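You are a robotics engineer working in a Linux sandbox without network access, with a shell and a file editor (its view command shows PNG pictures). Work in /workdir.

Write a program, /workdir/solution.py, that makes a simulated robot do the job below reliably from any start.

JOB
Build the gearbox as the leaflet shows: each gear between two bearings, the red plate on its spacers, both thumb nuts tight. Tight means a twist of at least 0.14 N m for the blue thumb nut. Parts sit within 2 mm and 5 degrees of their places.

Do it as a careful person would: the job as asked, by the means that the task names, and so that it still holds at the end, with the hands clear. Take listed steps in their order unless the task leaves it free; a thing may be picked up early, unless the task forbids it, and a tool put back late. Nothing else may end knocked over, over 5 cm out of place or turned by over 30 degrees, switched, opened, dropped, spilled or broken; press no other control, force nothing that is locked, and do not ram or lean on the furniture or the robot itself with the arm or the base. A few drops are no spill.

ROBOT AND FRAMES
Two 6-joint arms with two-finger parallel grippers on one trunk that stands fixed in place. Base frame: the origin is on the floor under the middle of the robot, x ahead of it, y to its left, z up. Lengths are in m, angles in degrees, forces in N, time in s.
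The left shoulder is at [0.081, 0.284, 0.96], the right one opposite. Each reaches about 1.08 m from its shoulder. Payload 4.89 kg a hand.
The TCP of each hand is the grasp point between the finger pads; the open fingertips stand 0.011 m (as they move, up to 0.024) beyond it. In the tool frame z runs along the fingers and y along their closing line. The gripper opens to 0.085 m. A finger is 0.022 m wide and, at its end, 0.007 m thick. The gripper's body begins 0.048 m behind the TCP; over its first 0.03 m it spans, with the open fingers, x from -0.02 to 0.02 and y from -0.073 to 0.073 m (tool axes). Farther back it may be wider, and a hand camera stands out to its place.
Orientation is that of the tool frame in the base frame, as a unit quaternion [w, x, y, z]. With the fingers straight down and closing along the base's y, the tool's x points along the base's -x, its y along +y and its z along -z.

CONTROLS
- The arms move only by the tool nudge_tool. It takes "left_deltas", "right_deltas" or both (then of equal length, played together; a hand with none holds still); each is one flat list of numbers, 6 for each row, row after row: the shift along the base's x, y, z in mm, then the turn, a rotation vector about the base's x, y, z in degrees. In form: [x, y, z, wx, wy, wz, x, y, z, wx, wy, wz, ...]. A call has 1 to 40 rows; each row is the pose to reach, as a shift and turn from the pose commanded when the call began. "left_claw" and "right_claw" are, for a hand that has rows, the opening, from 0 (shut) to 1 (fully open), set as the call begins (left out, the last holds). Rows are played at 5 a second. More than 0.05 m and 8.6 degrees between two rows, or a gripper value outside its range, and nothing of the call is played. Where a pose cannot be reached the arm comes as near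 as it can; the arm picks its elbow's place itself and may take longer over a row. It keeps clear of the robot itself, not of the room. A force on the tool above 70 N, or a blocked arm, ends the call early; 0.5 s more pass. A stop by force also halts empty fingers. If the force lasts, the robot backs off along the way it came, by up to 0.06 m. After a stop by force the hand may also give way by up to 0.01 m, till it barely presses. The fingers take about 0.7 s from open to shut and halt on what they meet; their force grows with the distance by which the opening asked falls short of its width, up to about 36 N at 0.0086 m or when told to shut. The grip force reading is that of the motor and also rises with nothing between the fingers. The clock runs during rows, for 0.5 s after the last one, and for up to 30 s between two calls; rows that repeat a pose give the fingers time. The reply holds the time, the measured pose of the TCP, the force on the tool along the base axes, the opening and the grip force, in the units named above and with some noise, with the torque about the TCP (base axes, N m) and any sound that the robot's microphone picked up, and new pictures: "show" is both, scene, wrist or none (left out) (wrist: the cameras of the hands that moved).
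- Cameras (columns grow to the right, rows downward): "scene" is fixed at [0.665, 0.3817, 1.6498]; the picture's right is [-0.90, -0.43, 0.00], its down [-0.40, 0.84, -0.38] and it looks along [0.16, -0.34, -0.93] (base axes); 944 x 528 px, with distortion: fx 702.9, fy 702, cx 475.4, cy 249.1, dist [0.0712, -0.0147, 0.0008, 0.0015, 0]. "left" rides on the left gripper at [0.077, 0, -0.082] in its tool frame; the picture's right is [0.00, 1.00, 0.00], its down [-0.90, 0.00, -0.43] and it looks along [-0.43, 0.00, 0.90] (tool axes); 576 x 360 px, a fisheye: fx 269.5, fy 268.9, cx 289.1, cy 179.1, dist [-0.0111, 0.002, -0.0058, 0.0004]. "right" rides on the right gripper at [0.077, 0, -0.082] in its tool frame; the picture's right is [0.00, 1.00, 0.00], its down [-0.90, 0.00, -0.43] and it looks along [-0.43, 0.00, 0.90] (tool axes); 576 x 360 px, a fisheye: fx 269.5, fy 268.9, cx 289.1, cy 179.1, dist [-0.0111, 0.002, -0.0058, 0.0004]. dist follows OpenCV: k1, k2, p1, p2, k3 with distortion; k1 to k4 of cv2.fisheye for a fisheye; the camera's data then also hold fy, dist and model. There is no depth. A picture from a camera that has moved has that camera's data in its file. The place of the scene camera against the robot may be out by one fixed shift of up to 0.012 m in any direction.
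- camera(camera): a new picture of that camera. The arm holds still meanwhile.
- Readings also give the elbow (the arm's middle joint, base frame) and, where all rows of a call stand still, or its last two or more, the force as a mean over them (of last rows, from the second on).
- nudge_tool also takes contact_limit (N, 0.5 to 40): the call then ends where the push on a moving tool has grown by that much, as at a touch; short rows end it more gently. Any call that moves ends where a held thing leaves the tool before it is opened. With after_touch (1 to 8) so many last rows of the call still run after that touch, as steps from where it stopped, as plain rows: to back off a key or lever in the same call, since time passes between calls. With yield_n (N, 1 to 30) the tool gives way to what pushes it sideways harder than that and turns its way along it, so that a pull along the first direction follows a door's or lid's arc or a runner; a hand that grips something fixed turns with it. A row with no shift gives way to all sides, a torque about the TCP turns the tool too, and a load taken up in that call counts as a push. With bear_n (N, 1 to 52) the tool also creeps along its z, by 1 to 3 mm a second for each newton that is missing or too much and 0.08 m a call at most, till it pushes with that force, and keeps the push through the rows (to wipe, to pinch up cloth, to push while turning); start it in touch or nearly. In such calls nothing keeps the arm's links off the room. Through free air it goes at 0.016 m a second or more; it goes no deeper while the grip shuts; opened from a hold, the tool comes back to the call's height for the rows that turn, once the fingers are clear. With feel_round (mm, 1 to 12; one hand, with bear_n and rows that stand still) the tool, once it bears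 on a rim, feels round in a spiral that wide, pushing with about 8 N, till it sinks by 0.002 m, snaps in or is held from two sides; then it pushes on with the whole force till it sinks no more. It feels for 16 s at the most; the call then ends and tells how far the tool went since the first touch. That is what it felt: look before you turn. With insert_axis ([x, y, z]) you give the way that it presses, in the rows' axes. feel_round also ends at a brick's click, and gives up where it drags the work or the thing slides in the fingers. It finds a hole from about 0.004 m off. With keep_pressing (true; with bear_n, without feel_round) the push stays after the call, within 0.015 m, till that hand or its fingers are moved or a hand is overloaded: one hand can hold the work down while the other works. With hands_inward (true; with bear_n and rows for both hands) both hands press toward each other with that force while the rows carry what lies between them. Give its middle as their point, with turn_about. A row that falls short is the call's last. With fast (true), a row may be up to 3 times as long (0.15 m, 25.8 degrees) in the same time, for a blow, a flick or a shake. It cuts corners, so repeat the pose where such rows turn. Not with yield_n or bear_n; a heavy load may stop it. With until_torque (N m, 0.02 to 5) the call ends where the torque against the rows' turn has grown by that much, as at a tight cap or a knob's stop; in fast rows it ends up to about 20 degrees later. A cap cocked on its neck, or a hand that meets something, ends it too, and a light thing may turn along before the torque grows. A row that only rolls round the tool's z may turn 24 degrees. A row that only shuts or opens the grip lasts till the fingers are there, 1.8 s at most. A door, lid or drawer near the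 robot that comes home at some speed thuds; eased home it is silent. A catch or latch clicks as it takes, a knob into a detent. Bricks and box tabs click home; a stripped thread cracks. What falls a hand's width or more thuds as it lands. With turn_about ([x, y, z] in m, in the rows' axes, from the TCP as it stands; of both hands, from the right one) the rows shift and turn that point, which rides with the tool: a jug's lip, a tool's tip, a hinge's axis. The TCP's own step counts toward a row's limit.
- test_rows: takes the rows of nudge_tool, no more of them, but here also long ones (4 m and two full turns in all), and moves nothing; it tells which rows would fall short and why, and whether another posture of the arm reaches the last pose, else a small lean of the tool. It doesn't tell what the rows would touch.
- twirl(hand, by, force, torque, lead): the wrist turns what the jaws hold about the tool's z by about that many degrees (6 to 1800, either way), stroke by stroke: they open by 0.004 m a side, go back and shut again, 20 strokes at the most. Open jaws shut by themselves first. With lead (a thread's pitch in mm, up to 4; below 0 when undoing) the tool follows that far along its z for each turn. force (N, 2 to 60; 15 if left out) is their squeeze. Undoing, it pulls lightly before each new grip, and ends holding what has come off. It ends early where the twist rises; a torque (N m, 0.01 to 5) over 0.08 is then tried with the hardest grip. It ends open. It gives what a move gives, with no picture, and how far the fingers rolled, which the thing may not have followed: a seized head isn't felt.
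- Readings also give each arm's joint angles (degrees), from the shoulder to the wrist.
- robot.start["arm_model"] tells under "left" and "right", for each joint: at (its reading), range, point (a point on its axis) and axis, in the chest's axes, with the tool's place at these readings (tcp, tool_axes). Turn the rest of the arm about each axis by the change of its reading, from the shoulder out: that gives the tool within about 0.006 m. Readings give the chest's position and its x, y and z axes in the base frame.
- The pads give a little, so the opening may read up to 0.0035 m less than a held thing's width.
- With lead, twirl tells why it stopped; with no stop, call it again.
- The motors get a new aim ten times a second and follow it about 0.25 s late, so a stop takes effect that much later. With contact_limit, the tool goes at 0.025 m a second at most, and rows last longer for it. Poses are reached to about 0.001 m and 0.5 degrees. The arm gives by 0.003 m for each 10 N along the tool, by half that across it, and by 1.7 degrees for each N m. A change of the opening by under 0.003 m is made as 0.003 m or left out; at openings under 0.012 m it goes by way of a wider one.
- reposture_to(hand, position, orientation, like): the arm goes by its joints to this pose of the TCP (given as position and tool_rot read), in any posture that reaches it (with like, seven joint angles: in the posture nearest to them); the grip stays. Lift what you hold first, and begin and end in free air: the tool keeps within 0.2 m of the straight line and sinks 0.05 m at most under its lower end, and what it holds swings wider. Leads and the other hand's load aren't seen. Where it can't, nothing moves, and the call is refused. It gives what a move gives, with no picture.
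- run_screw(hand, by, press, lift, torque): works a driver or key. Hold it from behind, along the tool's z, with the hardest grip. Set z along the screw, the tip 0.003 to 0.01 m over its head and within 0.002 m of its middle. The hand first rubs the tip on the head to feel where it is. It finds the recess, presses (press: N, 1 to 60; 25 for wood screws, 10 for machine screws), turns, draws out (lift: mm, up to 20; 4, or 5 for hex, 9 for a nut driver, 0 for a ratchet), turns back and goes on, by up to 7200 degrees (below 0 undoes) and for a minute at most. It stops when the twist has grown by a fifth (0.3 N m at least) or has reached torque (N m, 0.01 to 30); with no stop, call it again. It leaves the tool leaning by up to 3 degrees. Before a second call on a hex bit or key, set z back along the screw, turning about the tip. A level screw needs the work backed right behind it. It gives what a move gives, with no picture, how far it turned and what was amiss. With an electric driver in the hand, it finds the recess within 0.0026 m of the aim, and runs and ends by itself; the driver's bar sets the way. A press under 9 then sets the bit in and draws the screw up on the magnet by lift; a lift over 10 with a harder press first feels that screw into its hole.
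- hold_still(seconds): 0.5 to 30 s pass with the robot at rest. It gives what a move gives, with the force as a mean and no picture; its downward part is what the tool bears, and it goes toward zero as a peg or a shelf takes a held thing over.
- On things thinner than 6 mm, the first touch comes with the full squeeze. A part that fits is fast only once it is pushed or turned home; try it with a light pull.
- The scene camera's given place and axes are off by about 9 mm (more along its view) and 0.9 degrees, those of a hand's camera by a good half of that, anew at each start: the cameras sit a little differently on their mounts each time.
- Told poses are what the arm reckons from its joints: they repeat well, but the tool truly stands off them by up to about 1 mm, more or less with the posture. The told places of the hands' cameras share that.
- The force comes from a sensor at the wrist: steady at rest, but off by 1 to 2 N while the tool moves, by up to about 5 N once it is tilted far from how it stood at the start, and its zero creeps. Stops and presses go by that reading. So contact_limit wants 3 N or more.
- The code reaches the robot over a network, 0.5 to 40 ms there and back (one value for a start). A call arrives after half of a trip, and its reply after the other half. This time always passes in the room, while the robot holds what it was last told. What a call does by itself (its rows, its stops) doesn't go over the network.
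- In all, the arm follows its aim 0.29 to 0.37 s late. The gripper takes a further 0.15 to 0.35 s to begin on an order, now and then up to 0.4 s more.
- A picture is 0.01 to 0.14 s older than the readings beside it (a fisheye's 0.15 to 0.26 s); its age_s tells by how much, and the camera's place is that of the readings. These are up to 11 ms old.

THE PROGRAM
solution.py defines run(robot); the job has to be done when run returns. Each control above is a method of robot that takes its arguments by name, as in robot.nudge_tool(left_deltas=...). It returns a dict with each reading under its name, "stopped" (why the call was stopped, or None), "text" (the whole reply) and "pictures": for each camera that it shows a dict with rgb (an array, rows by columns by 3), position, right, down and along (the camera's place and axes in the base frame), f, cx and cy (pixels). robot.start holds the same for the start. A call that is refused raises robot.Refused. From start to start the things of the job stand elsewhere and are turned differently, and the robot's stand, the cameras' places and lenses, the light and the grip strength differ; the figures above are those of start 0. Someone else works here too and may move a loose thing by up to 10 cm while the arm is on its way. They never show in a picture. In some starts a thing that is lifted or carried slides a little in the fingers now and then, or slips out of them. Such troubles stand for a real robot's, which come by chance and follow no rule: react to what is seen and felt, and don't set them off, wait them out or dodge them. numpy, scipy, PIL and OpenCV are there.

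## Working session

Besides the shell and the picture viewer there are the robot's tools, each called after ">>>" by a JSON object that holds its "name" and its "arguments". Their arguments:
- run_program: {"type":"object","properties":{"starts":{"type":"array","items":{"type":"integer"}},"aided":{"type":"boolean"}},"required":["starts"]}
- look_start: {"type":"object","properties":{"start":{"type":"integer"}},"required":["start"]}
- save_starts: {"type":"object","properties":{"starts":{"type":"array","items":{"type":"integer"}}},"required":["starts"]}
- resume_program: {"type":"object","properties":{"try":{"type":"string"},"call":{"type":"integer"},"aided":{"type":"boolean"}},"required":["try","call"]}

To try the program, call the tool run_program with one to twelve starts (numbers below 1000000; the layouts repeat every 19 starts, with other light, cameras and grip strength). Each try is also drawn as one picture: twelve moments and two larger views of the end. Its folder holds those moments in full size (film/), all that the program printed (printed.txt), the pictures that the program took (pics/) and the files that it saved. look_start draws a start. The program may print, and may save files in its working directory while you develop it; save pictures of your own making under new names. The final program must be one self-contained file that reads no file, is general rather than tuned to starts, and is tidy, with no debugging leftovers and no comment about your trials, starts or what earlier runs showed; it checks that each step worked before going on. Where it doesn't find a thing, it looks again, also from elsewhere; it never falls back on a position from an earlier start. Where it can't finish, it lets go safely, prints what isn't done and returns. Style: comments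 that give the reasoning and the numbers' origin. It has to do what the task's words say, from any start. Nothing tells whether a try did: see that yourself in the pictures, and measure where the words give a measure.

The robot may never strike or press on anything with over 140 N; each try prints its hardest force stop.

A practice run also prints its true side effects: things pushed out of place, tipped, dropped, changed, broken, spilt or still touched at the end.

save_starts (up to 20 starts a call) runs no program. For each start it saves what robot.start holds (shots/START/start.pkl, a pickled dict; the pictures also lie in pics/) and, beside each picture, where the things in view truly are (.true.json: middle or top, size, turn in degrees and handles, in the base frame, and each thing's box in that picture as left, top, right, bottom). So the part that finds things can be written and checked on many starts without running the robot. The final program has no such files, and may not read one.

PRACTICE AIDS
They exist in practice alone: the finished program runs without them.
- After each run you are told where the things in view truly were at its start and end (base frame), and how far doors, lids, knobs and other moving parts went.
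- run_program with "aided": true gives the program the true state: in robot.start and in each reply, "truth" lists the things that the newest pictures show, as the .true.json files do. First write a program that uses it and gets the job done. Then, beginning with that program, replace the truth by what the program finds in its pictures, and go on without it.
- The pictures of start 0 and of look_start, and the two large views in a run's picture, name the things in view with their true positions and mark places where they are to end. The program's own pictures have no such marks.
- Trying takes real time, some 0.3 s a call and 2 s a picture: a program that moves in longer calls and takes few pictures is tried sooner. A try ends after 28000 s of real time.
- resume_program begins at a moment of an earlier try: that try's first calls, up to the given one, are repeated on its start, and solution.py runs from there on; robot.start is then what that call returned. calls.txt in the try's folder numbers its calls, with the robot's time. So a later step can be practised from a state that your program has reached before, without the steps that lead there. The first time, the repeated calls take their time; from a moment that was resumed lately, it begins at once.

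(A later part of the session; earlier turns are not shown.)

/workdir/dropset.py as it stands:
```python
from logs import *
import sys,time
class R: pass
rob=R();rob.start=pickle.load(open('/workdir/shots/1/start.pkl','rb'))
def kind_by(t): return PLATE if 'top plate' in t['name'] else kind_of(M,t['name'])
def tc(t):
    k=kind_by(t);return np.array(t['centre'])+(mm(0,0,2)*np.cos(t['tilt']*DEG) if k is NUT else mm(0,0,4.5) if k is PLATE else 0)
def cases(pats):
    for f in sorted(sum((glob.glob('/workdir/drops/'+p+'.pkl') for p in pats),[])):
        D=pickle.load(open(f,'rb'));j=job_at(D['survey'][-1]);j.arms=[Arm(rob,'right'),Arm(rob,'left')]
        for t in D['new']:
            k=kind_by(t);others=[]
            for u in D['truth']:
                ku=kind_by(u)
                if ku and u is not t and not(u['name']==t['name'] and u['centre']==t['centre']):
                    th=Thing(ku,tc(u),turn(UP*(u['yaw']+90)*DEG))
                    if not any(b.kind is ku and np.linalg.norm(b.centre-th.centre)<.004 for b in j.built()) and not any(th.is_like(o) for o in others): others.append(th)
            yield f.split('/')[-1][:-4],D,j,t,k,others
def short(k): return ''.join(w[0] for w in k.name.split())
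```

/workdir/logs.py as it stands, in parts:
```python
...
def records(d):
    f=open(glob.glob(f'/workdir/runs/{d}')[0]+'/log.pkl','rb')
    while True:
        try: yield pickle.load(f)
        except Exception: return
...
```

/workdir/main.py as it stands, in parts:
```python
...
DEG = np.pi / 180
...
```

```bash
cd /workdir; sed -n '1,8p' runs/037_start16/events.txt | cut -c1-300; echo; awk '$1>=700' runs/037_start21/events.txt | cut -c1-210 | head -90
```

```text
10 30  feel 0.0 lat [-0.5  0.3] [0.6, 0.0, 0.0] NO TOUCH
11 31 cal right [825.28  -0.07 756.  ] yaw -0.10 [ 79.7  -0.7 -94.2]
20 61   call left ['stopped in row 1 (left hand): the force on the tool passed its limit at 70 N (the readings are from after the stop); the commanded pose is now the measured one'] [0.7975 0.0456 0.7795] 
20 61 PRINT trouble: the left arm was stopped: stopped in row 1 (left hand): the force on the tool passed its limit at 70 N (the readings are from after the stop); the commanded pose is now the measured one
30 88  feel 0.4 lat [-0.4  0.2] [0.5, -0.1, 0.4] NO TOUCH
31 89 cal left [824.93   0.16 755.59] yaw 0.06 [ 78.3   2.7 -80.8]
44 118 survey rp [705   0 765] 0; sg [876 225 767] 0; lb [ 773 -215  751] 0; lb [ 790 -155  752] 0; tn [909  40 757] 0; tn [908 -40 757] 0; sb [735 149 752] 0; sb [715 225 752] 0; sb [790 160 752] 0; sb [790 225 752] 0; lg [ 875 -170  767] 0; s [ 866 -231  761] 0; s [928 -77 762] 0; mg [860 162 764]
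46 150 inspect right large bearing [ 790.  -155.2  752. ] tilt 0.0 moved [ 0.2 -0.3  0. ] err [ 0.  -0.2 -0. ] tilt 0

700 1962 survey tn [820  96 754] 0
703 1978 inspect left thumb nut [820.5  95.6 753.3] tilt 0.0 moved [ 0.9 -0.6 -0.8] err [ 0.5 -0.4 -1.7] tilt 180
707 1987 pick left grip 32 lean 0 cost 0.8 True gap 0.0215
708 1990  held [ 0. -0.  0.] 13.1 q 0.59/0.34 err [ 0.7 -1.2 -2.2] tilt 179
708 1990 PRINT trouble: the thumb nut slid in the fingers
714 2012  feel -1.2 lat [-0.4  0.4] [0.9, 0.5, 1.8] NO TOUCH
717 2017  base [0.05 0.41] [876.55  49.54] yaw 0.74 
722 2025 home thumb nut 76 52 False err [ -1.4 151.5   1.4] tilt 0
735 2055 survey tn [739  43 754] 0
738 2070 inspect left thumb nut [739.6  42.6 752.9] tilt 0.0 moved [ 1.1  0.1 -0.9] err [ 0.6 -0.4 -2.1] tilt 180
742 2079 pick left grip 32 lean 0 cost 0.8 True gap 0.0213
743 2082  held [-0.1  0.  -0.1] 8.5 q 0.46/0.47 err [ 0.5 -0.8 -2.1] tilt 179
743 2082  base [ 0.38 -0.71] [876.93  48.83] yaw 0.53 
745 2086  feel 1.9 lat [-0. -0.] [-0.1, 1.7, 0.7] 
749 2096  base [-0.07  0.37] [876.85  49.21] yaw 0.95 
752 2101  feel 0.3 lat [0.2 0.2] [-0.1, 0.4, 0.3] NO TOUCH
757 2126   call right ['fingers rolled: 335.0', 'strokes: 3'] [ 0.8767 -0.0264  0.8269] [-0.04, 0.02, 0.02]
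759 2150   call right ['fingers rolled: 335.0', 'strokes: 3'] [ 0.8759 -0.0264  0.8264] [-0.07, 0.06, 0.02]
761 2175   call right ['fingers rolled: 335.0', 'strokes: 3'] [ 0.8757 -0.0271  0.8256] [-0.01, 0.02, 0.02]
763 2200   call right ['fingers rolled: 335.0', 'strokes: 3'] [ 0.8765 -0.0267  0.8244] [-0.06, 0.14, 0.02]
765 2225   call right ['fingers rolled: 335.0', 'strokes: 3'] [ 0.876  -0.0263  0.8231] [0.09, 0.16, 0.03]
767 2249   call right ['fingers rolled: 335.0', 'strokes: 3'] [ 0.876  -0.0267  0.8223] [0.04, 0.13, 0.02]
769 2271   call right ['fingers rolled: 150.0', 'strokes: 3', 'stopped: the twist at the wrist rose to the torque asked for'] [ 0.8753 -0.0268  0.8221] [-0.04, 0.05, 0.03]
771 2277  base [-0.51 -1.14] [876.34  48.07] yaw 0.19 
776 2285  feel -5.5 lat [-0.3  0.4] [1.5, 0.3, 0.0] NO TOUCH
781 2303   call right ['fingers rolled: 0.0', 'strokes: 2', 'stopped: the twist at the wrist rose to the torque asked for'] [ 0.8755 -0.0261  0.8211] [0.08, 0.12, 0.02]
784 2311  base [-0.32  0.37] [876.02  48.44] yaw -0.27 
789 2319  feel -5.5 lat [ 0.3 -0.4] [0.1, 0.9, 1.5] NO TOUCH
794 2342   call left ['fingers rolled: 250.0', 'strokes: 2'] [0.8745 0.1255 0.8219] [-0.14, -0.07, 0.0]
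797 2348  base [-0.99  0.55] [875.03  48.99] yaw 0.35 
802 2356  feel -5.6 lat [-0.3  0.2] [-0.4, 1.0, 1.5] NO TOUCH
807 2380   call left ['fingers rolled: 214.0', 'strokes: 3'] [0.8747 0.1257 0.821 ] [-0.11, -0.09, 0.0]
810 2385  base [ 0.35 -0.13] [875.39  48.85] yaw 0.38 
815 2393  feel -5.6 lat [-0. -0.] [-1.0, 0.1, 4.2] NO TOUCH
820 2417   call left ['fingers rolled: 214.0', 'strokes: 3'] [0.8737 0.1246 0.8213] [-0.07, -0.04, 0.0]
823 2421  base [-0.13  0.1 ] [875.26  48.95] yaw 0.49 
828 2429  feel -5.6 lat [-0.5 -0.3] [-0.8, 0.2, 1.6] NO TOUCH
833 2452   call left ['fingers rolled: 214.0', 'strokes: 2'] [0.8749 0.1257 0.8215] [-0.18, -0.07, -0.01]
835 2454 PRINT trouble: the thumb nut did not screw down
838 2458  base [-0.1  -0.22] [875.16  48.73] yaw 0.52 
843 2466  feel -5.6 lat [-0.5  0.8] [-0.3, 0.7, 1.3] NO TOUCH
848 2489   call left ['fingers rolled: 214.0', 'strokes: 2'] [0.8747 0.1264 0.8216] [-0.07, -0.08, 0.0]
851 2493  base [0.04 0.29] [875.2   49.02] yaw 0.31 
856 2501  feel -5.5 lat [0.1 0.3] [-0.4, 0.6, 1.6] NO TOUCH
861 2525   call left ['fingers rolled: 250.0', 'strokes: 3'] [0.8746 0.126  0.8227] [0.0, -0.14, 0.0]
864 2530  base [-0.06 -0.26] [875.14  48.75] yaw 0.44 
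868 2538  feel -5.5 lat [-0.2 -0. ] [-0.5, 0.1, 2.7] 
873 2562   call left ['fingers rolled: 250.0', 'strokes: 3'] [0.8748 0.1258 0.8231] [-0.11, -0.12, -0.01]
876 2568  base [-0.13  0.47] [875.    49.22] yaw 0.31 
881 2576  feel -5.5 lat [-0.7 -0. ] [-0.8, 0.5, 2.8] NO TOUCH
886 2600   call left ['fingers rolled: 250.0', 'strokes: 3'] [0.8749 0.1263 0.8206] [-0.01, -0.17, -0.01]
888 2603 PRINT trouble: the thumb nut did not screw down
891 2607  base [-0.18 -0.21] [874.82  49.01] yaw 0.40 
896 2615  feel -5.9 lat [-0.3 -0. ] [-0.5, 0.8, 1.9] NO TOUCH
901 2636   call left ['fingers rolled: 106.0', 'strokes: 3'] [0.8734 0.1257 0.8219] [-0.08, -0.13, -0.01]
904 2643  base [ 0.11 -0.08] [874.93  48.93] yaw 0.66 
909 2651  feel -5.3 lat [-0.   0.3] [-1.7, 0.0, 2.3] NO TOUCH
914 2676   call left ['fingers rolled: 322.0', 'strokes: 3'] [0.8746 0.1253 0.8202] [-0.07, -0.24, 0.0]
917 2685  base [-0.06  0.06] [874.87  48.98] yaw 0.48 
922 2693  feel -5.4 lat [-0.3  0.1] [-0.6, 0.5, 2.5] NO TOUCH
927 2717   call left ['fingers rolled: 286.0', 'strokes: 3'] [0.8741 0.1259 0.8209] [-0.09, -0.19, -0.01]
930 2724  base [0.11 0.1 ] [874.98  49.09] yaw 0.50 
935 2732  feel -5.5 lat [ 0.2 -0.1] [-0.7, -0.1, 2.4] NO TOUCH
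940 2755   call left ['fingers rolled: 250.0', 'strokes: 3'] [0.8743 0.1261 0.8226] [-0.1, -0.17, 0.0]
942 2759 PRINT trouble: the thumb nut did not screw down
945 2766  base [-0.36 -0.64] [874.62  48.44] yaw 0.54 
950 2774  feel -5.6 lat [-0.1  0.6] [-0.5, 0.4, 2.9] NO TOUCH
955 2788   call left ['fingers rolled: 214.0', 'strokes: 2'] [0.8741 0.1261 0.8208] [-0.04, -0.06, 0.0]
959 2801  base [0.15 0.69] [874.77  49.13] yaw 0.48 
964 2809  feel -5.6 lat [-0.8  0.4] [-1.0, 0.7, 1.9] NO TOUCH
969 2831   call left ['fingers rolled: 214.0', 'strokes: 2'] [0.8731 0.1256 0.8213] [-0.06, -0.06, -0.01]
972 2836  base [-0.12 -0.02] [874.65  49.11] yaw 0.57 
977 2844  feel -5.5 lat [-0.1  0.2] [-0.9, 0.7, 2.4] NO TOUCH
982 2867   call left ['fingers rolled: 250.0', 'strokes: 2'] [0.8748 0.1259 0.8221] [-0.03, -0.12, -0.01]
985 2872  base [0.18 0.67] [874.84  49.78] yaw 0.51 
990 2881  feel -5.7 lat [0.3 0.2] [-1.6, 0.8, 4.1] NO TOUCH
995 2902   call left ['fingers rolled: 178.0', 'strokes: 2'] [0.8744 0.1257 0.8218] [-0.09, -0.08, -0.01]
997 2906 PRINT trouble: the thumb nut did not screw down
1000 2910  base [ 0.17 -1.02] [875.    48.76] yaw 0.66 
1005 2918  feel -5.4 lat [-0.  -0.2] [-0.9, 0.8, 1.9] NO TOUCH
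1010 2950   call left ['fingers rolled: 286.0', 'strokes: 3'] [0.8743 0.1255 0.8222] [-0.14, -0.05, -0.01]
1013 2956  base [-0.26  0.41] [874.74  49.17] yaw 0.48 
1018 2964  feel -5.7 lat [ 0.1 -0. ] [-0.8, 0.8, 2.3] NO TOUCH
1023 2985   call left ['fingers rolled: 178.0', 'strokes: 2'] [0.8746 0.1252 0.821 ] [-0.08, -0.13, -0.01]
1026 2990  base [0.42 0.17] [875.16  49.34] yaw 0.46 
1031 2998  feel -5.7 lat [-0.4 -0. ] [-0.6, 0.7, 2.2] NO TOUCH
1036 3019   call left ['fingers rolled: 178.0', 'strokes: 2'] [0.8744 0.1258 0.8213] [-0.18, -0.03, 0.0]
1039 3024  base [-0.04 -0.35] [875.13  48.99] yaw 0.41 
1044 3033  feel -5.6 lat [ 0.1 -0.4] [-0.3, 1.4, 2.6] NO TOUCH
1049 3056   call left ['fingers rolled: 214.0', 'strokes: 3'] [0.8737 0.1256 0.8206] [-0.22, 0.01, 0.0]
```

```bash
cd /workdir && export OMP_NUM_THREADS=1 OPENBLAS_NUM_THREADS=1 && cat t_insp2.py | head -40; cat > mk_nuts.py <<'EOF'
# inspect view pairs of nuts with truth
from logs import *
import sys
out=[]
for d in sorted(sum((glob.glob(f'runs/{p}_start*') for p in sys.argv[1:]),[])):
    d=d[5:];ev=open(f'runs/{d}/events.txt').read()
    if 'inspect' not in ev or 'thumb nut' not in ev: continue
    prev=None;sv=[]
    for r in records(d):
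        if len(r['placed'])<12: continue
        if r['tag']=='inspect' and prev and prev['tag']=='inspect':
            eye=r['place']+r['frame']@r['mount'][0];aim=eye+r['frame']@np.array([-np.sin(25*DEG),0,np.cos(25*DEG)])*.17
            T=[t for t in r['truth'] or [] if 'nut' in t['name']]
            if T:
                t=min(T,key=lambda t:np.linalg.norm((t['centre']-aim)[:2]))
                if np.linalg.norm((t['centre']-aim)[:2])<.03: out.append((d,prev,r,t))
        prev=r
print([(d,r['n'],t['tilt']) for d,_,r,t in out if t['tilt']>3],len(out));pickle.dump(out,open('nuts.pkl','wb'))
EOF
timeout 550 python3 mk_nuts.py 024 026 027 037
```

```text
# inspect pairs of logged aided runs that were not plain: quality of true and false candidates
from dropset import *
for d in sorted(sum((glob.glob('/workdir/runs/'+g) for g in sys.argv[1:]),[])):
    d=d.split('/')[-1]
    if not glob.glob(f'/workdir/runs/{d}/log.pkl'): continue
    rs=[r for r in records(d) if r['tag']=='inspect']
    for a,b in zip(rs,rs[1:]):
        if b['n']-a['n']>2 or a['hand']!=b['hand'] or not b['truth']: continue
        k=[s for i,s in enumerate(STEPS) if i not in b['placed']][0].kind
        if k is PLATE: continue
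        L=[thing(t) for t in b['loose'] if t[0]==k.name]
        eye=b['place']+b['frame']@b['mount'][0];ray=b['frame']@np.array([-np.sin(25*DEG),0,np.cos(25*DEG)])
        part=min(L,key=lambda p:np.linalg.norm(np.cross(p.centre-eye,ray)))
        T=[t for t in b['truth'] if kind_by(t) is k];t=min(T,key=lambda t:np.linalg.norm(tc(t)-part.centre),default=None)
        real=t is not None and np.linalg.norm(tc(t)-part.centre)<.014
        if real and t['tilt']<3: continue
        V=[view(a),view(b)];p,q=locate(V,k,part.floor());j=job_at(b)
        print(d,b['n'],short(k),'REAL t%d e%.1f'%(t['tilt'],np.linalg.norm(tc(t)-p.centre)/MM) if real else 'false','q %.2f/%.2f'%(p.quality(V[:1]),p.quality(V[1:])),'%.2f'%q,'tilt %d'%(tilt_of(p.frame)/DEG),np.round((p.centre-j.base.centre)@j.base.frame/MM),flush=True)
[('027_start11', 452, 180), ('027_start11', 463, 90), ('027_start11', 464, 90), ('027_start11', 496, 43), ('027_start8', 767, 151), ('027_start8', 810, 90), ('027_start8', 867, 180), ('027_start8', 897, 180), ('037_start16', 570, 180), ('037_start16', 582, 180), ('037_start16', 583, 180), ('037_start21', 397, 180), ('037_start21', 432, 180), ('037_start21', 509, 180), ('037_start21', 522, 180), ('037_start21', 523, 180), ('037_start21', 558, 180), ('037_start21', 593, 180), ('037_start21', 624, 180), ('037_start21', 638, 180), ('037_start21', 639, 180), ('037_start21', 672, 180), ('037_start21', 703, 180), ('037_start21', 738, 180)] 116
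```

```bash
cd /workdir; ls; cat solution.py | head -30; wc -l src/*.py
```

```text
__pycache__
bites.txt
build.sh
cal1.pkl
cal1.py
cal1b.py
cal2.py
cal3.py
collect_main.py
collect_solution.py
data.py
dev.py
devrun.py
drops
drops_a.txt
drops_found.pkl
drops_true.pkl
dropset.py
ed.py
frozen
good
logs.py
main.py
mk_drops.py
mk_nuts.py
mk_true.py
mkdev.sh
mont.py
mounts.pkl
nuts.pkl
pics
runs
shots
solution.py
src
src_v1
start0
t1.py
t_avg.py
t_bite.py
t_cal.py
t_close.py
t_dbg.py
t_drift.py
t_drops.py
t_feat.py
t_feels.py
t_find.py
t_flat.py
t_hard.py
t_home.py
t_insp.py
t_insp2.py
t_last.py
t_leaf.py
t_leaf2.py
t_leaf3.py
t_mg.py
t_pecks.py
t_pics.py
t_plan.py
t_plate.py
t_rad.py
t_rescue.py
t_s20.py
t_slips.py
t_survey.py
t_tmp.py
v
xlib.py
import sys; sys.path.insert(0,'/workdir')
import devrun
def run(robot): devrun.wrap(devrun.load('/workdir/frozen/main_26034855.py'),robot,drop=0.3,tmax=3200)
   92 src/00_head.py
  267 src/10_view.py
  309 src/20_kit.py
  244 src/30_arm.py
  133 src/40_plan.py
  536 src/50_job.py
 1581 total
```

```bash
cd /workdir; cat src/00_head.py src/10_view.py
```

```text
"""Build the gearbox in the leaflet's order: lower bearings, gears, upper bearings,
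spacers, red plate, thumb nuts.

Each hand first calibrates its own camera on the base plate.  Every part is then found
by fitting its outline to close-up pictures, gripped in a way that a reach and clearance
model allows, checked in the hand, and let down until it is felt to be home.  Whenever a
check fails, the hand is emptied, the table is surveyed anew and the step starts again.
Lengths are in metres and angles in radians unless a name says otherwise.
"""
import collections
import copy
import functools
import itertools

import cv2
import numpy as np
from scipy.optimize import least_squares
from scipy.spatial.transform import Rotation

MM = 0.001
DEG = np.pi / 180
UP = np.array([0.0, 0.0, 1.0])


class Trouble(Exception):
    """A step did not work out; the text says how."""


# ---------------------------------------------------------------- geometry

DOWN = np.diag([-1.0, 1.0, -1.0])  # fingers straight down, camera towards the robot


def mm(*values):
    return MM * np.array(values, float)


def grid(*axes):
    """All combinations of the values on the axes, one to a row."""
    return np.array(list(itertools.product(*axes)), float)


def unit(v):
    return v / np.maximum(np.linalg.norm(v, axis=-1, keepdims=True), 1e-12)


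def turn(vector):
    """Rotation matrix of a rotation vector (or a stack of them)."""
    return Rotation.from_rotvec(vector).as_matrix()


def turn_between(a, b):
    """Rotation vector that takes orientation a to orientation b."""
    return Rotation.from_matrix(b @ a.T).as_rotvec()


def heading(angle):
    return np.stack([np.cos(angle), np.sin(angle), np.zeros_like(angle)], -1)


def wrap(angle):
    return (angle + np.pi) % (2 * np.pi) - np.pi


def swing_to(axis):
    """Rotation vector of the shortest turn from the vertical to this axis."""
    return unit(np.cross(UP, axis)) * np.arccos(np.clip(axis[2], -1, 1))


def carried(points, place, frame):
    """Points given in the tool frame, in the base frame, for one pose or a stack of them."""
    return place[..., None, :] + points @ np.swapaxes(frame, -1, -2)


def tilt_of(frame):
    """Angle between a part's axis and the vertical, whichever end is up."""
    return np.arccos(min(1.0, abs(frame[2, 2])))


def yaw_of(frame):
    return np.arctan2(frame[1, 0], frame[0, 0])


def tool_frame(yaw, swing=(0.0, 0.0, 0.0)):
    return turn(swing) @ turn(UP * yaw) @ DOWN


def yaw_and_swing(frame):
    swing = swing_to(-frame[:, 2])
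    return yaw_of(turn(-swing) @ frame @ DOWN), swing


# ---------------------------------------------------------------- the gripper's shape

FULL_OPENING = 0.085


def tip_reach(opening):
    """How far the fingertips stand beyond the TCP: they swing on a linkage (touched on a table)."""
    return np.interp(opening, [0.0, 0.012, 0.025, 0.038, 0.051, 0.064, 0.085],
                     [0.0238, 0.0245, 0.024, 0.0229, 0.0208, 0.018, 0.0111])


def finger_blocks(opening):
    """Convex pieces of both fingers in the tool frame, by their eight corners."""
    gap, tip = opening / 2 / MM, tip_reach(opening) / MM
    # Each between two cross-sections (half width, inner y, outer y, z in mm):
    # the thin end, the pad behind it, the linkage.
    pieces = [((11, gap, gap + 7, tip), (11, gap, gap + 7, tip - 6)),
              ((11, gap, gap + 14, tip - 7), (11, gap, gap + 14, tip - 38)),
              ((19, gap + 1, gap + 24, tip - 39), (19, 8, 58 + gap / 3, -58))]
    return MM * np.array([[(sx * half, side * y, z) for half, inner, outer, z in piece
                           for sx in (-1, 1) for y in (inner, outer)]
                          for piece in pieces for side in (-1, 1)])


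def spread(corners, step):
    """Points all through a block given by eight corners, at most step apart."""
    points = corners.reshape(2, 2, 2, 3)
    for _ in range(3):
        count = int(np.linalg.norm(points[1] - points[0], axis=-1).max() / step) + 2
        points = np.moveaxis(np.linspace(points[0], points[1], count), 0, 2)
    return points.reshape(-1, 3)


def box(xs, ys, zs):
    return MM * grid(xs, ys, zs)


# Behind the fingers, in the tool frame: knuckles, body and wrist, camera, cable plug.
HAND = np.vstack([spread(block, 0.016) for block in (
    box((-20, 20), (-73, 73), (-78, -48)), box((-40, 40), (-40, 40), (-200, -78)),
    box((60, 105), (-22, 22), (-125, -72)), box((-62, -30), (-18, 18), (-140, -90)))])


# ---------------------------------------------------------------- pictures

# Cues that an edge can show in.  The first four have a sign: brighter, warmer (orange against
# blue), redder or busier (as gear teeth are) on the outside.  ANY is an edge of either sign.
LIGHT, WARM, RED, BUSY, ANY = range(5)


def sample(image, pixels):
    """Bilinear values at an array of pixels; zero outside the image."""
    flat = np.float32(pixels).reshape(-1, 2)
    rows = np.zeros((len(flat) // 1024 + 1, 1024, 2), np.float32)  # remap wants a picture's shape
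    rows.reshape(-1, 2)[:len(flat)] = flat
    values = cv2.remap(image, rows, None, cv2.INTER_LINEAR).reshape(-1, *image.shape[2:])
    return values[:len(flat)].reshape(pixels.shape[:-1] + image.shape[2:])


def blur(image, sigma):
    return cv2.GaussianBlur(image, (0, 0), sigma)


def cue_images(rgb):
    """The signed cues, as ratios, which a shadow does not change."""
    red, green, blue = cv2.split(np.float32(rgb))
    grey = (red + green + blue) / 3
    light, level = np.log(grey + 12), blur(grey, 6) + 12
    slope = np.hypot(*np.gradient(blur(light, 0.7)))
    busy = np.log(1 + blur(slope, 1.3) / (np.median(slope) + 0.003))
    return light, (red - blue) / level, (red - green) / level, busy


def edge_fields(rgb, clear):
    """For each cue, the gradient over the strongest one nearby, so that faint edges count like
    strong ones.  For ANY the angle is doubled, which drops the sign."""
    fields = []
    for image in cue_images(rgb):
        dy, dx = np.gradient(blur(image, 0.7))
        size = np.hypot(dx, dy)
        grain = 2.5 * np.median(size[clear > 0]) + 0.004  # most of a picture is plain
        fields.append((dx + 1j * dy) * clear / (blur(cv2.dilate(size, np.ones((3, 3))), 1) + grain))
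    fields.append(fields[LIGHT] ** 2 / (np.abs(fields[LIGHT]) + 0.05))
    return [np.float32(np.dstack([f.real, f.imag])) for f in fields]


class View:
    """One picture of a hand camera.  Its pose follows from the tool's pose and the arm's mount."""

    def __init__(self, picture, arm):
        self.rgb, self.lens, self.arm = picture["rgb"], picture, arm
        self.tool, self.frame = arm.place, arm.frame
        # The pixels that show the scene: inside the lens's circle and off the fingers.
        self.clear = np.zeros(self.rgb.shape[:2], np.uint8)
        cv2.circle(self.clear, (int(picture["cx"]), int(picture["cy"])), int(1.04 * picture["f"]), 1, -1)
        self.clear[[0, 1, -2, -1]] = 0
        self.clear *= self.uncovered(self.tool + finger_blocks(arm.opening) @ self.frame.T)
        fields = np.vstack(edge_fields(self.rgb, self.clear))
        self.sharp, self.soft = np.int16(1000 * fields), np.int16(1000 * blur(fields, 1.3))

    @property
    def eye(self):
        return self.tool + self.frame @ self.arm.camera_at

    def project(self, points):
        """Pixels of points in the base frame, by OpenCV's fisheye model."""
        seen = (points - self.eye) @ (self.frame @ self.arm.camera_axes)
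        off_axis = np.hypot(seen[..., 0], seen[..., 1]) + 1e-12
        angle = np.minimum(np.arctan2(off_axis, seen[..., 2]), 1.5)
        bent = angle * np.polyval(np.r_[self.lens["dist"][::-1], 1.0], angle * angle) / off_axis
        return np.stack([seen[..., 0] * bent * self.lens["f"] + self.lens["cx"],
                         seen[..., 1] * bent * self.lens["fy"] + self.lens["cy"]], -1)

    def uncovered(self, blocks):
        """The pixels that these convex blocks leave free."""
        free = np.ones(self.rgb.shape[:2], np.uint8)
        for block in blocks:
            corners = cv2.convexHull(np.int32(np.round(self.project(block))))
            cv2.fillConvexPoly(free, corners, 0)
            cv2.polylines(free, [corners], True, 0, 4)
        return free

    def without(self, things):
        """The same view, in which what these things cover counts neither for nor against a fit."""
        view = copy.copy(self)
        view.clear = self.clear * self.uncovered(block for thing in things for block in thing.blocks())
        return view

    def erase(self, things):
        """Wipe out the edges that these things account for, so that nothing else is made of them.
        Whatever lies on top of them keeps its edges."""
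        free = np.ones_like(self.clear)
        for thing in things:
            probe = Probe(self, thing.kind, thing.centre, thing.frame)
            for pixel in np.int32(probe.pixels[probe.agreement(np.zeros(2), soft=True) > 0.15] + 0.5):
                cv2.circle(free, pixel.tolist(), 3, 0, -1)
        gone = np.tile(free, (ANY + 1, 1)) == 0
        self.sharp[gone] = self.soft[gone] = 0

    def shows(self, points):
        return sample(self.clear, self.project(points)) > 0


# ---------------------------------------------------------------- fitting outlines

# An outline is an array with a row for each sample: point, tangent, outward, cue, weight.
POINT, TANGENT, OUTWARD, CUE, WEIGHT = slice(0, 3), slice(3, 6), slice(6, 9), 9, 10


def outline(points, tangents, outward, cue, weight=1.0):
    rows = np.empty((len(points), 11))
    rows[:, POINT], rows[:, TANGENT], rows[:, OUTWARD] = points, tangents, outward
    rows[:, CUE], rows[:, WEIGHT] = cue, weight
    return rows


def circle(centre, radius, cue, weight=1.0):
    count = max(14, int(2.5 * radius / MM))
    out = heading(np.arange(count) * 2 * np.pi / count)
    return outline(centre + radius * out, np.cross(UP, out), out, cue, weight)


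def rectangle(half, corner, cue, weight=1.0, step=0.004):
    """The straight sides of a rectangle with rounded corners."""
    sides = []
    for across, along in (0, 1), (1, 0):
        spots = np.linspace(-1, 1, int(2 * half[along] / step)) * (half[along] - corner)
        for out in np.eye(3)[across], -np.eye(3)[across]:
            points = half[across] * out + np.outer(spots, np.eye(3)[along])
            sides.append(outline(points, np.eye(3)[along], out, cue, weight))
    return np.vstack(sides)


class Probe:
    """A thing's outline as it would appear in one view."""

    def __init__(self, view, kind, centre, frame):
        self.view, self.centre = view, centre
        rows = kind.edges((view.eye - centre) @ frame)
        self.points = centre + rows[:, POINT] @ frame.T
        # Across the edge as the camera sees it, pointing outward.
        across = unit(np.cross(rows[:, TANGENT] @ frame.T, self.points - view.eye))
        across *= np.where(np.sum(across * (rows[:, OUTWARD] @ frame.T), 1) < 0, -1, 1)[:, None]
        self.pixels = view.project(self.points)
        step = (view.project(self.points + 1e-4 * across) - self.pixels) / 1e-4
        self.normal, self.pull = unit(step), across * np.linalg.norm(step, axis=1, keepdims=True)
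        angle = np.arctan2(step[:, 1], step[:, 0]) * np.where(rows[:, CUE] == ANY, 2, 1)
        weights = rows[:, WEIGHT] * sample(view.clear, self.pixels)
        self.expected = np.float32(heading(angle)[:, :2] * weights[:, None] / 1000)
        self.layer = np.float32(rows[:, CUE] * len(view.clear))
        self.seen = np.abs(weights).sum()

    def agreement(self, shifts, soft=False):
        """How well each sample meets an edge of its sort, for stacks of pixel shifts."""
        pixels = np.float32(self.pixels) + np.float32(shifts)
        pixels[..., 1] = np.clip(pixels[..., 1], 0, len(self.view.clear) - 1) + self.layer
        found = sample(self.view.soft if soft else self.view.sharp, pixels)
        return found[..., 0] * self.expected[:, 0] + found[..., 1] * self.expected[:, 1]

    def equations(self, window):
        """Normal equations for the shift and turn that bring the samples onto nearby edges."""
        offsets = np.linspace(-2.5, 2.5, 15) * window
        votes = np.maximum(self.agreement(offsets[:, None, None] * self.normal), 0) ** 3
        votes *= np.exp(-0.5 * (offsets[:, None] / window) ** 2)
        slopes = np.c_[self.pull, np.cross(self.points - self.centre, self.pull)]
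        weights = np.sqrt(votes.sum(0)) + 1e-9
        return (slopes.T * weights) @ slopes, slopes.T @ (offsets @ votes / weights)


def match(views, kind, centre, frame):
    """Mean agreement of the outline with the views: about 0.6 for a good fit, 0 for none."""
    probes = [Probe(view, kind, centre, frame) for view in views]
    return sum(p.agreement(np.zeros(2)).sum() for p in probes) / (sum(p.seen for p in probes) + 5)


def refine(views, kind, centre, frame, freedoms, windows=(2.0, 2.0, 1.5, 1.5, 1.0, 1.0, 1.0)):
    """Draw an outline onto the edges.  freedoms: the shifts and turns allowed, as rows of six."""
    for window in windows:
        # Damping keeps still what the pictures can't tell: 6 mm or 30 degrees weigh as a pixel.
        matrix, vector = np.diag([3e4] * 3 + [3.0] * 3), np.zeros(6)
        for view in views:
            more, further = Probe(view, kind, centre, frame).equations(window)
            matrix, vector = matrix + more, vector + further
        step = np.linalg.solve(freedoms @ matrix @ freedoms.T, freedoms @ vector) @ freedoms
        centre, frame = centre + step[:3], turn(step[3:]) @ frame
    return centre, frame


FREE = np.eye(6)
SLIDING = FREE[[0, 1]]
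LEVEL = FREE[[0, 1, 2, 5]]
FLAT = FREE[[0, 1, 5]]


def search_flat(view, kind, around, half, yaws, pitch):
    """Best place and frame of a flat outline at around's height, by correlation in plan view."""
    rows = kind.edges(UP)
    rim = int(np.linalg.norm(rows[:, :2], axis=1).max() / pitch) + 2
    xs, ys = (pitch * np.arange(-int(h / pitch) - rim, int(h / pitch) + rim + 1) for h in half)
    plan = around + np.stack(np.meshgrid(xs, ys, [0.0]), -1)[:, :, 0]
    pixels = view.project(plan)
    fields = edge_fields(sample(view.rgb, pixels), sample(view.clear, pixels))
    planes = np.array([blur(field, 1.2) for field in fields]).transpose(0, 3, 1, 2).copy()
    cues, best = rows[:, CUE].astype(int), (-np.inf,)
    for yaw in yaws:
        frame = turn(yaw * UP)
        cells = rim + np.int32(np.round(rows[:, POINT] @ frame.T / pitch))
        outward = rows[:, OUTWARD] @ frame.T
        angles = np.arctan2(outward[:, 1], outward[:, 0]) * np.where(cues == ANY, 2, 1)
        total = np.zeros((len(ys) - 2 * rim, len(xs) - 2 * rim), np.float32)
        for (x, y, _), cue, expected in zip(cells, cues, heading(angles) * rows[:, WEIGHT, None]):
            for plane, factor in zip(planes[cue], np.float32(expected)):
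                total += factor * plane[y:y + total.shape[0], x:x + total.shape[1]]
        y, x = np.unravel_index(total.argmax(), total.shape)
        if total[y, x] > best[0]:
            best = total[y, x], plan[y + rim, x + rim], frame
    return best[1:]


def find_flat(view, kind, around, half, yaws, pitch, rises=(0,), freedoms=FLAT):
    """A flat thing anywhere within half of around, tried at several heights, and its match."""
    poses = [refine([view], kind, *search_flat(view, kind, around + rise * UP, half, yaws, pitch),
                    freedoms, (3, 3, 2, 2, 1.5, 1)) for rise in rises]
    scores = [match([view], kind, *pose) for pose in poses]
    return Thing(kind, *poses[np.argmax(scores)]), max(scores)
```

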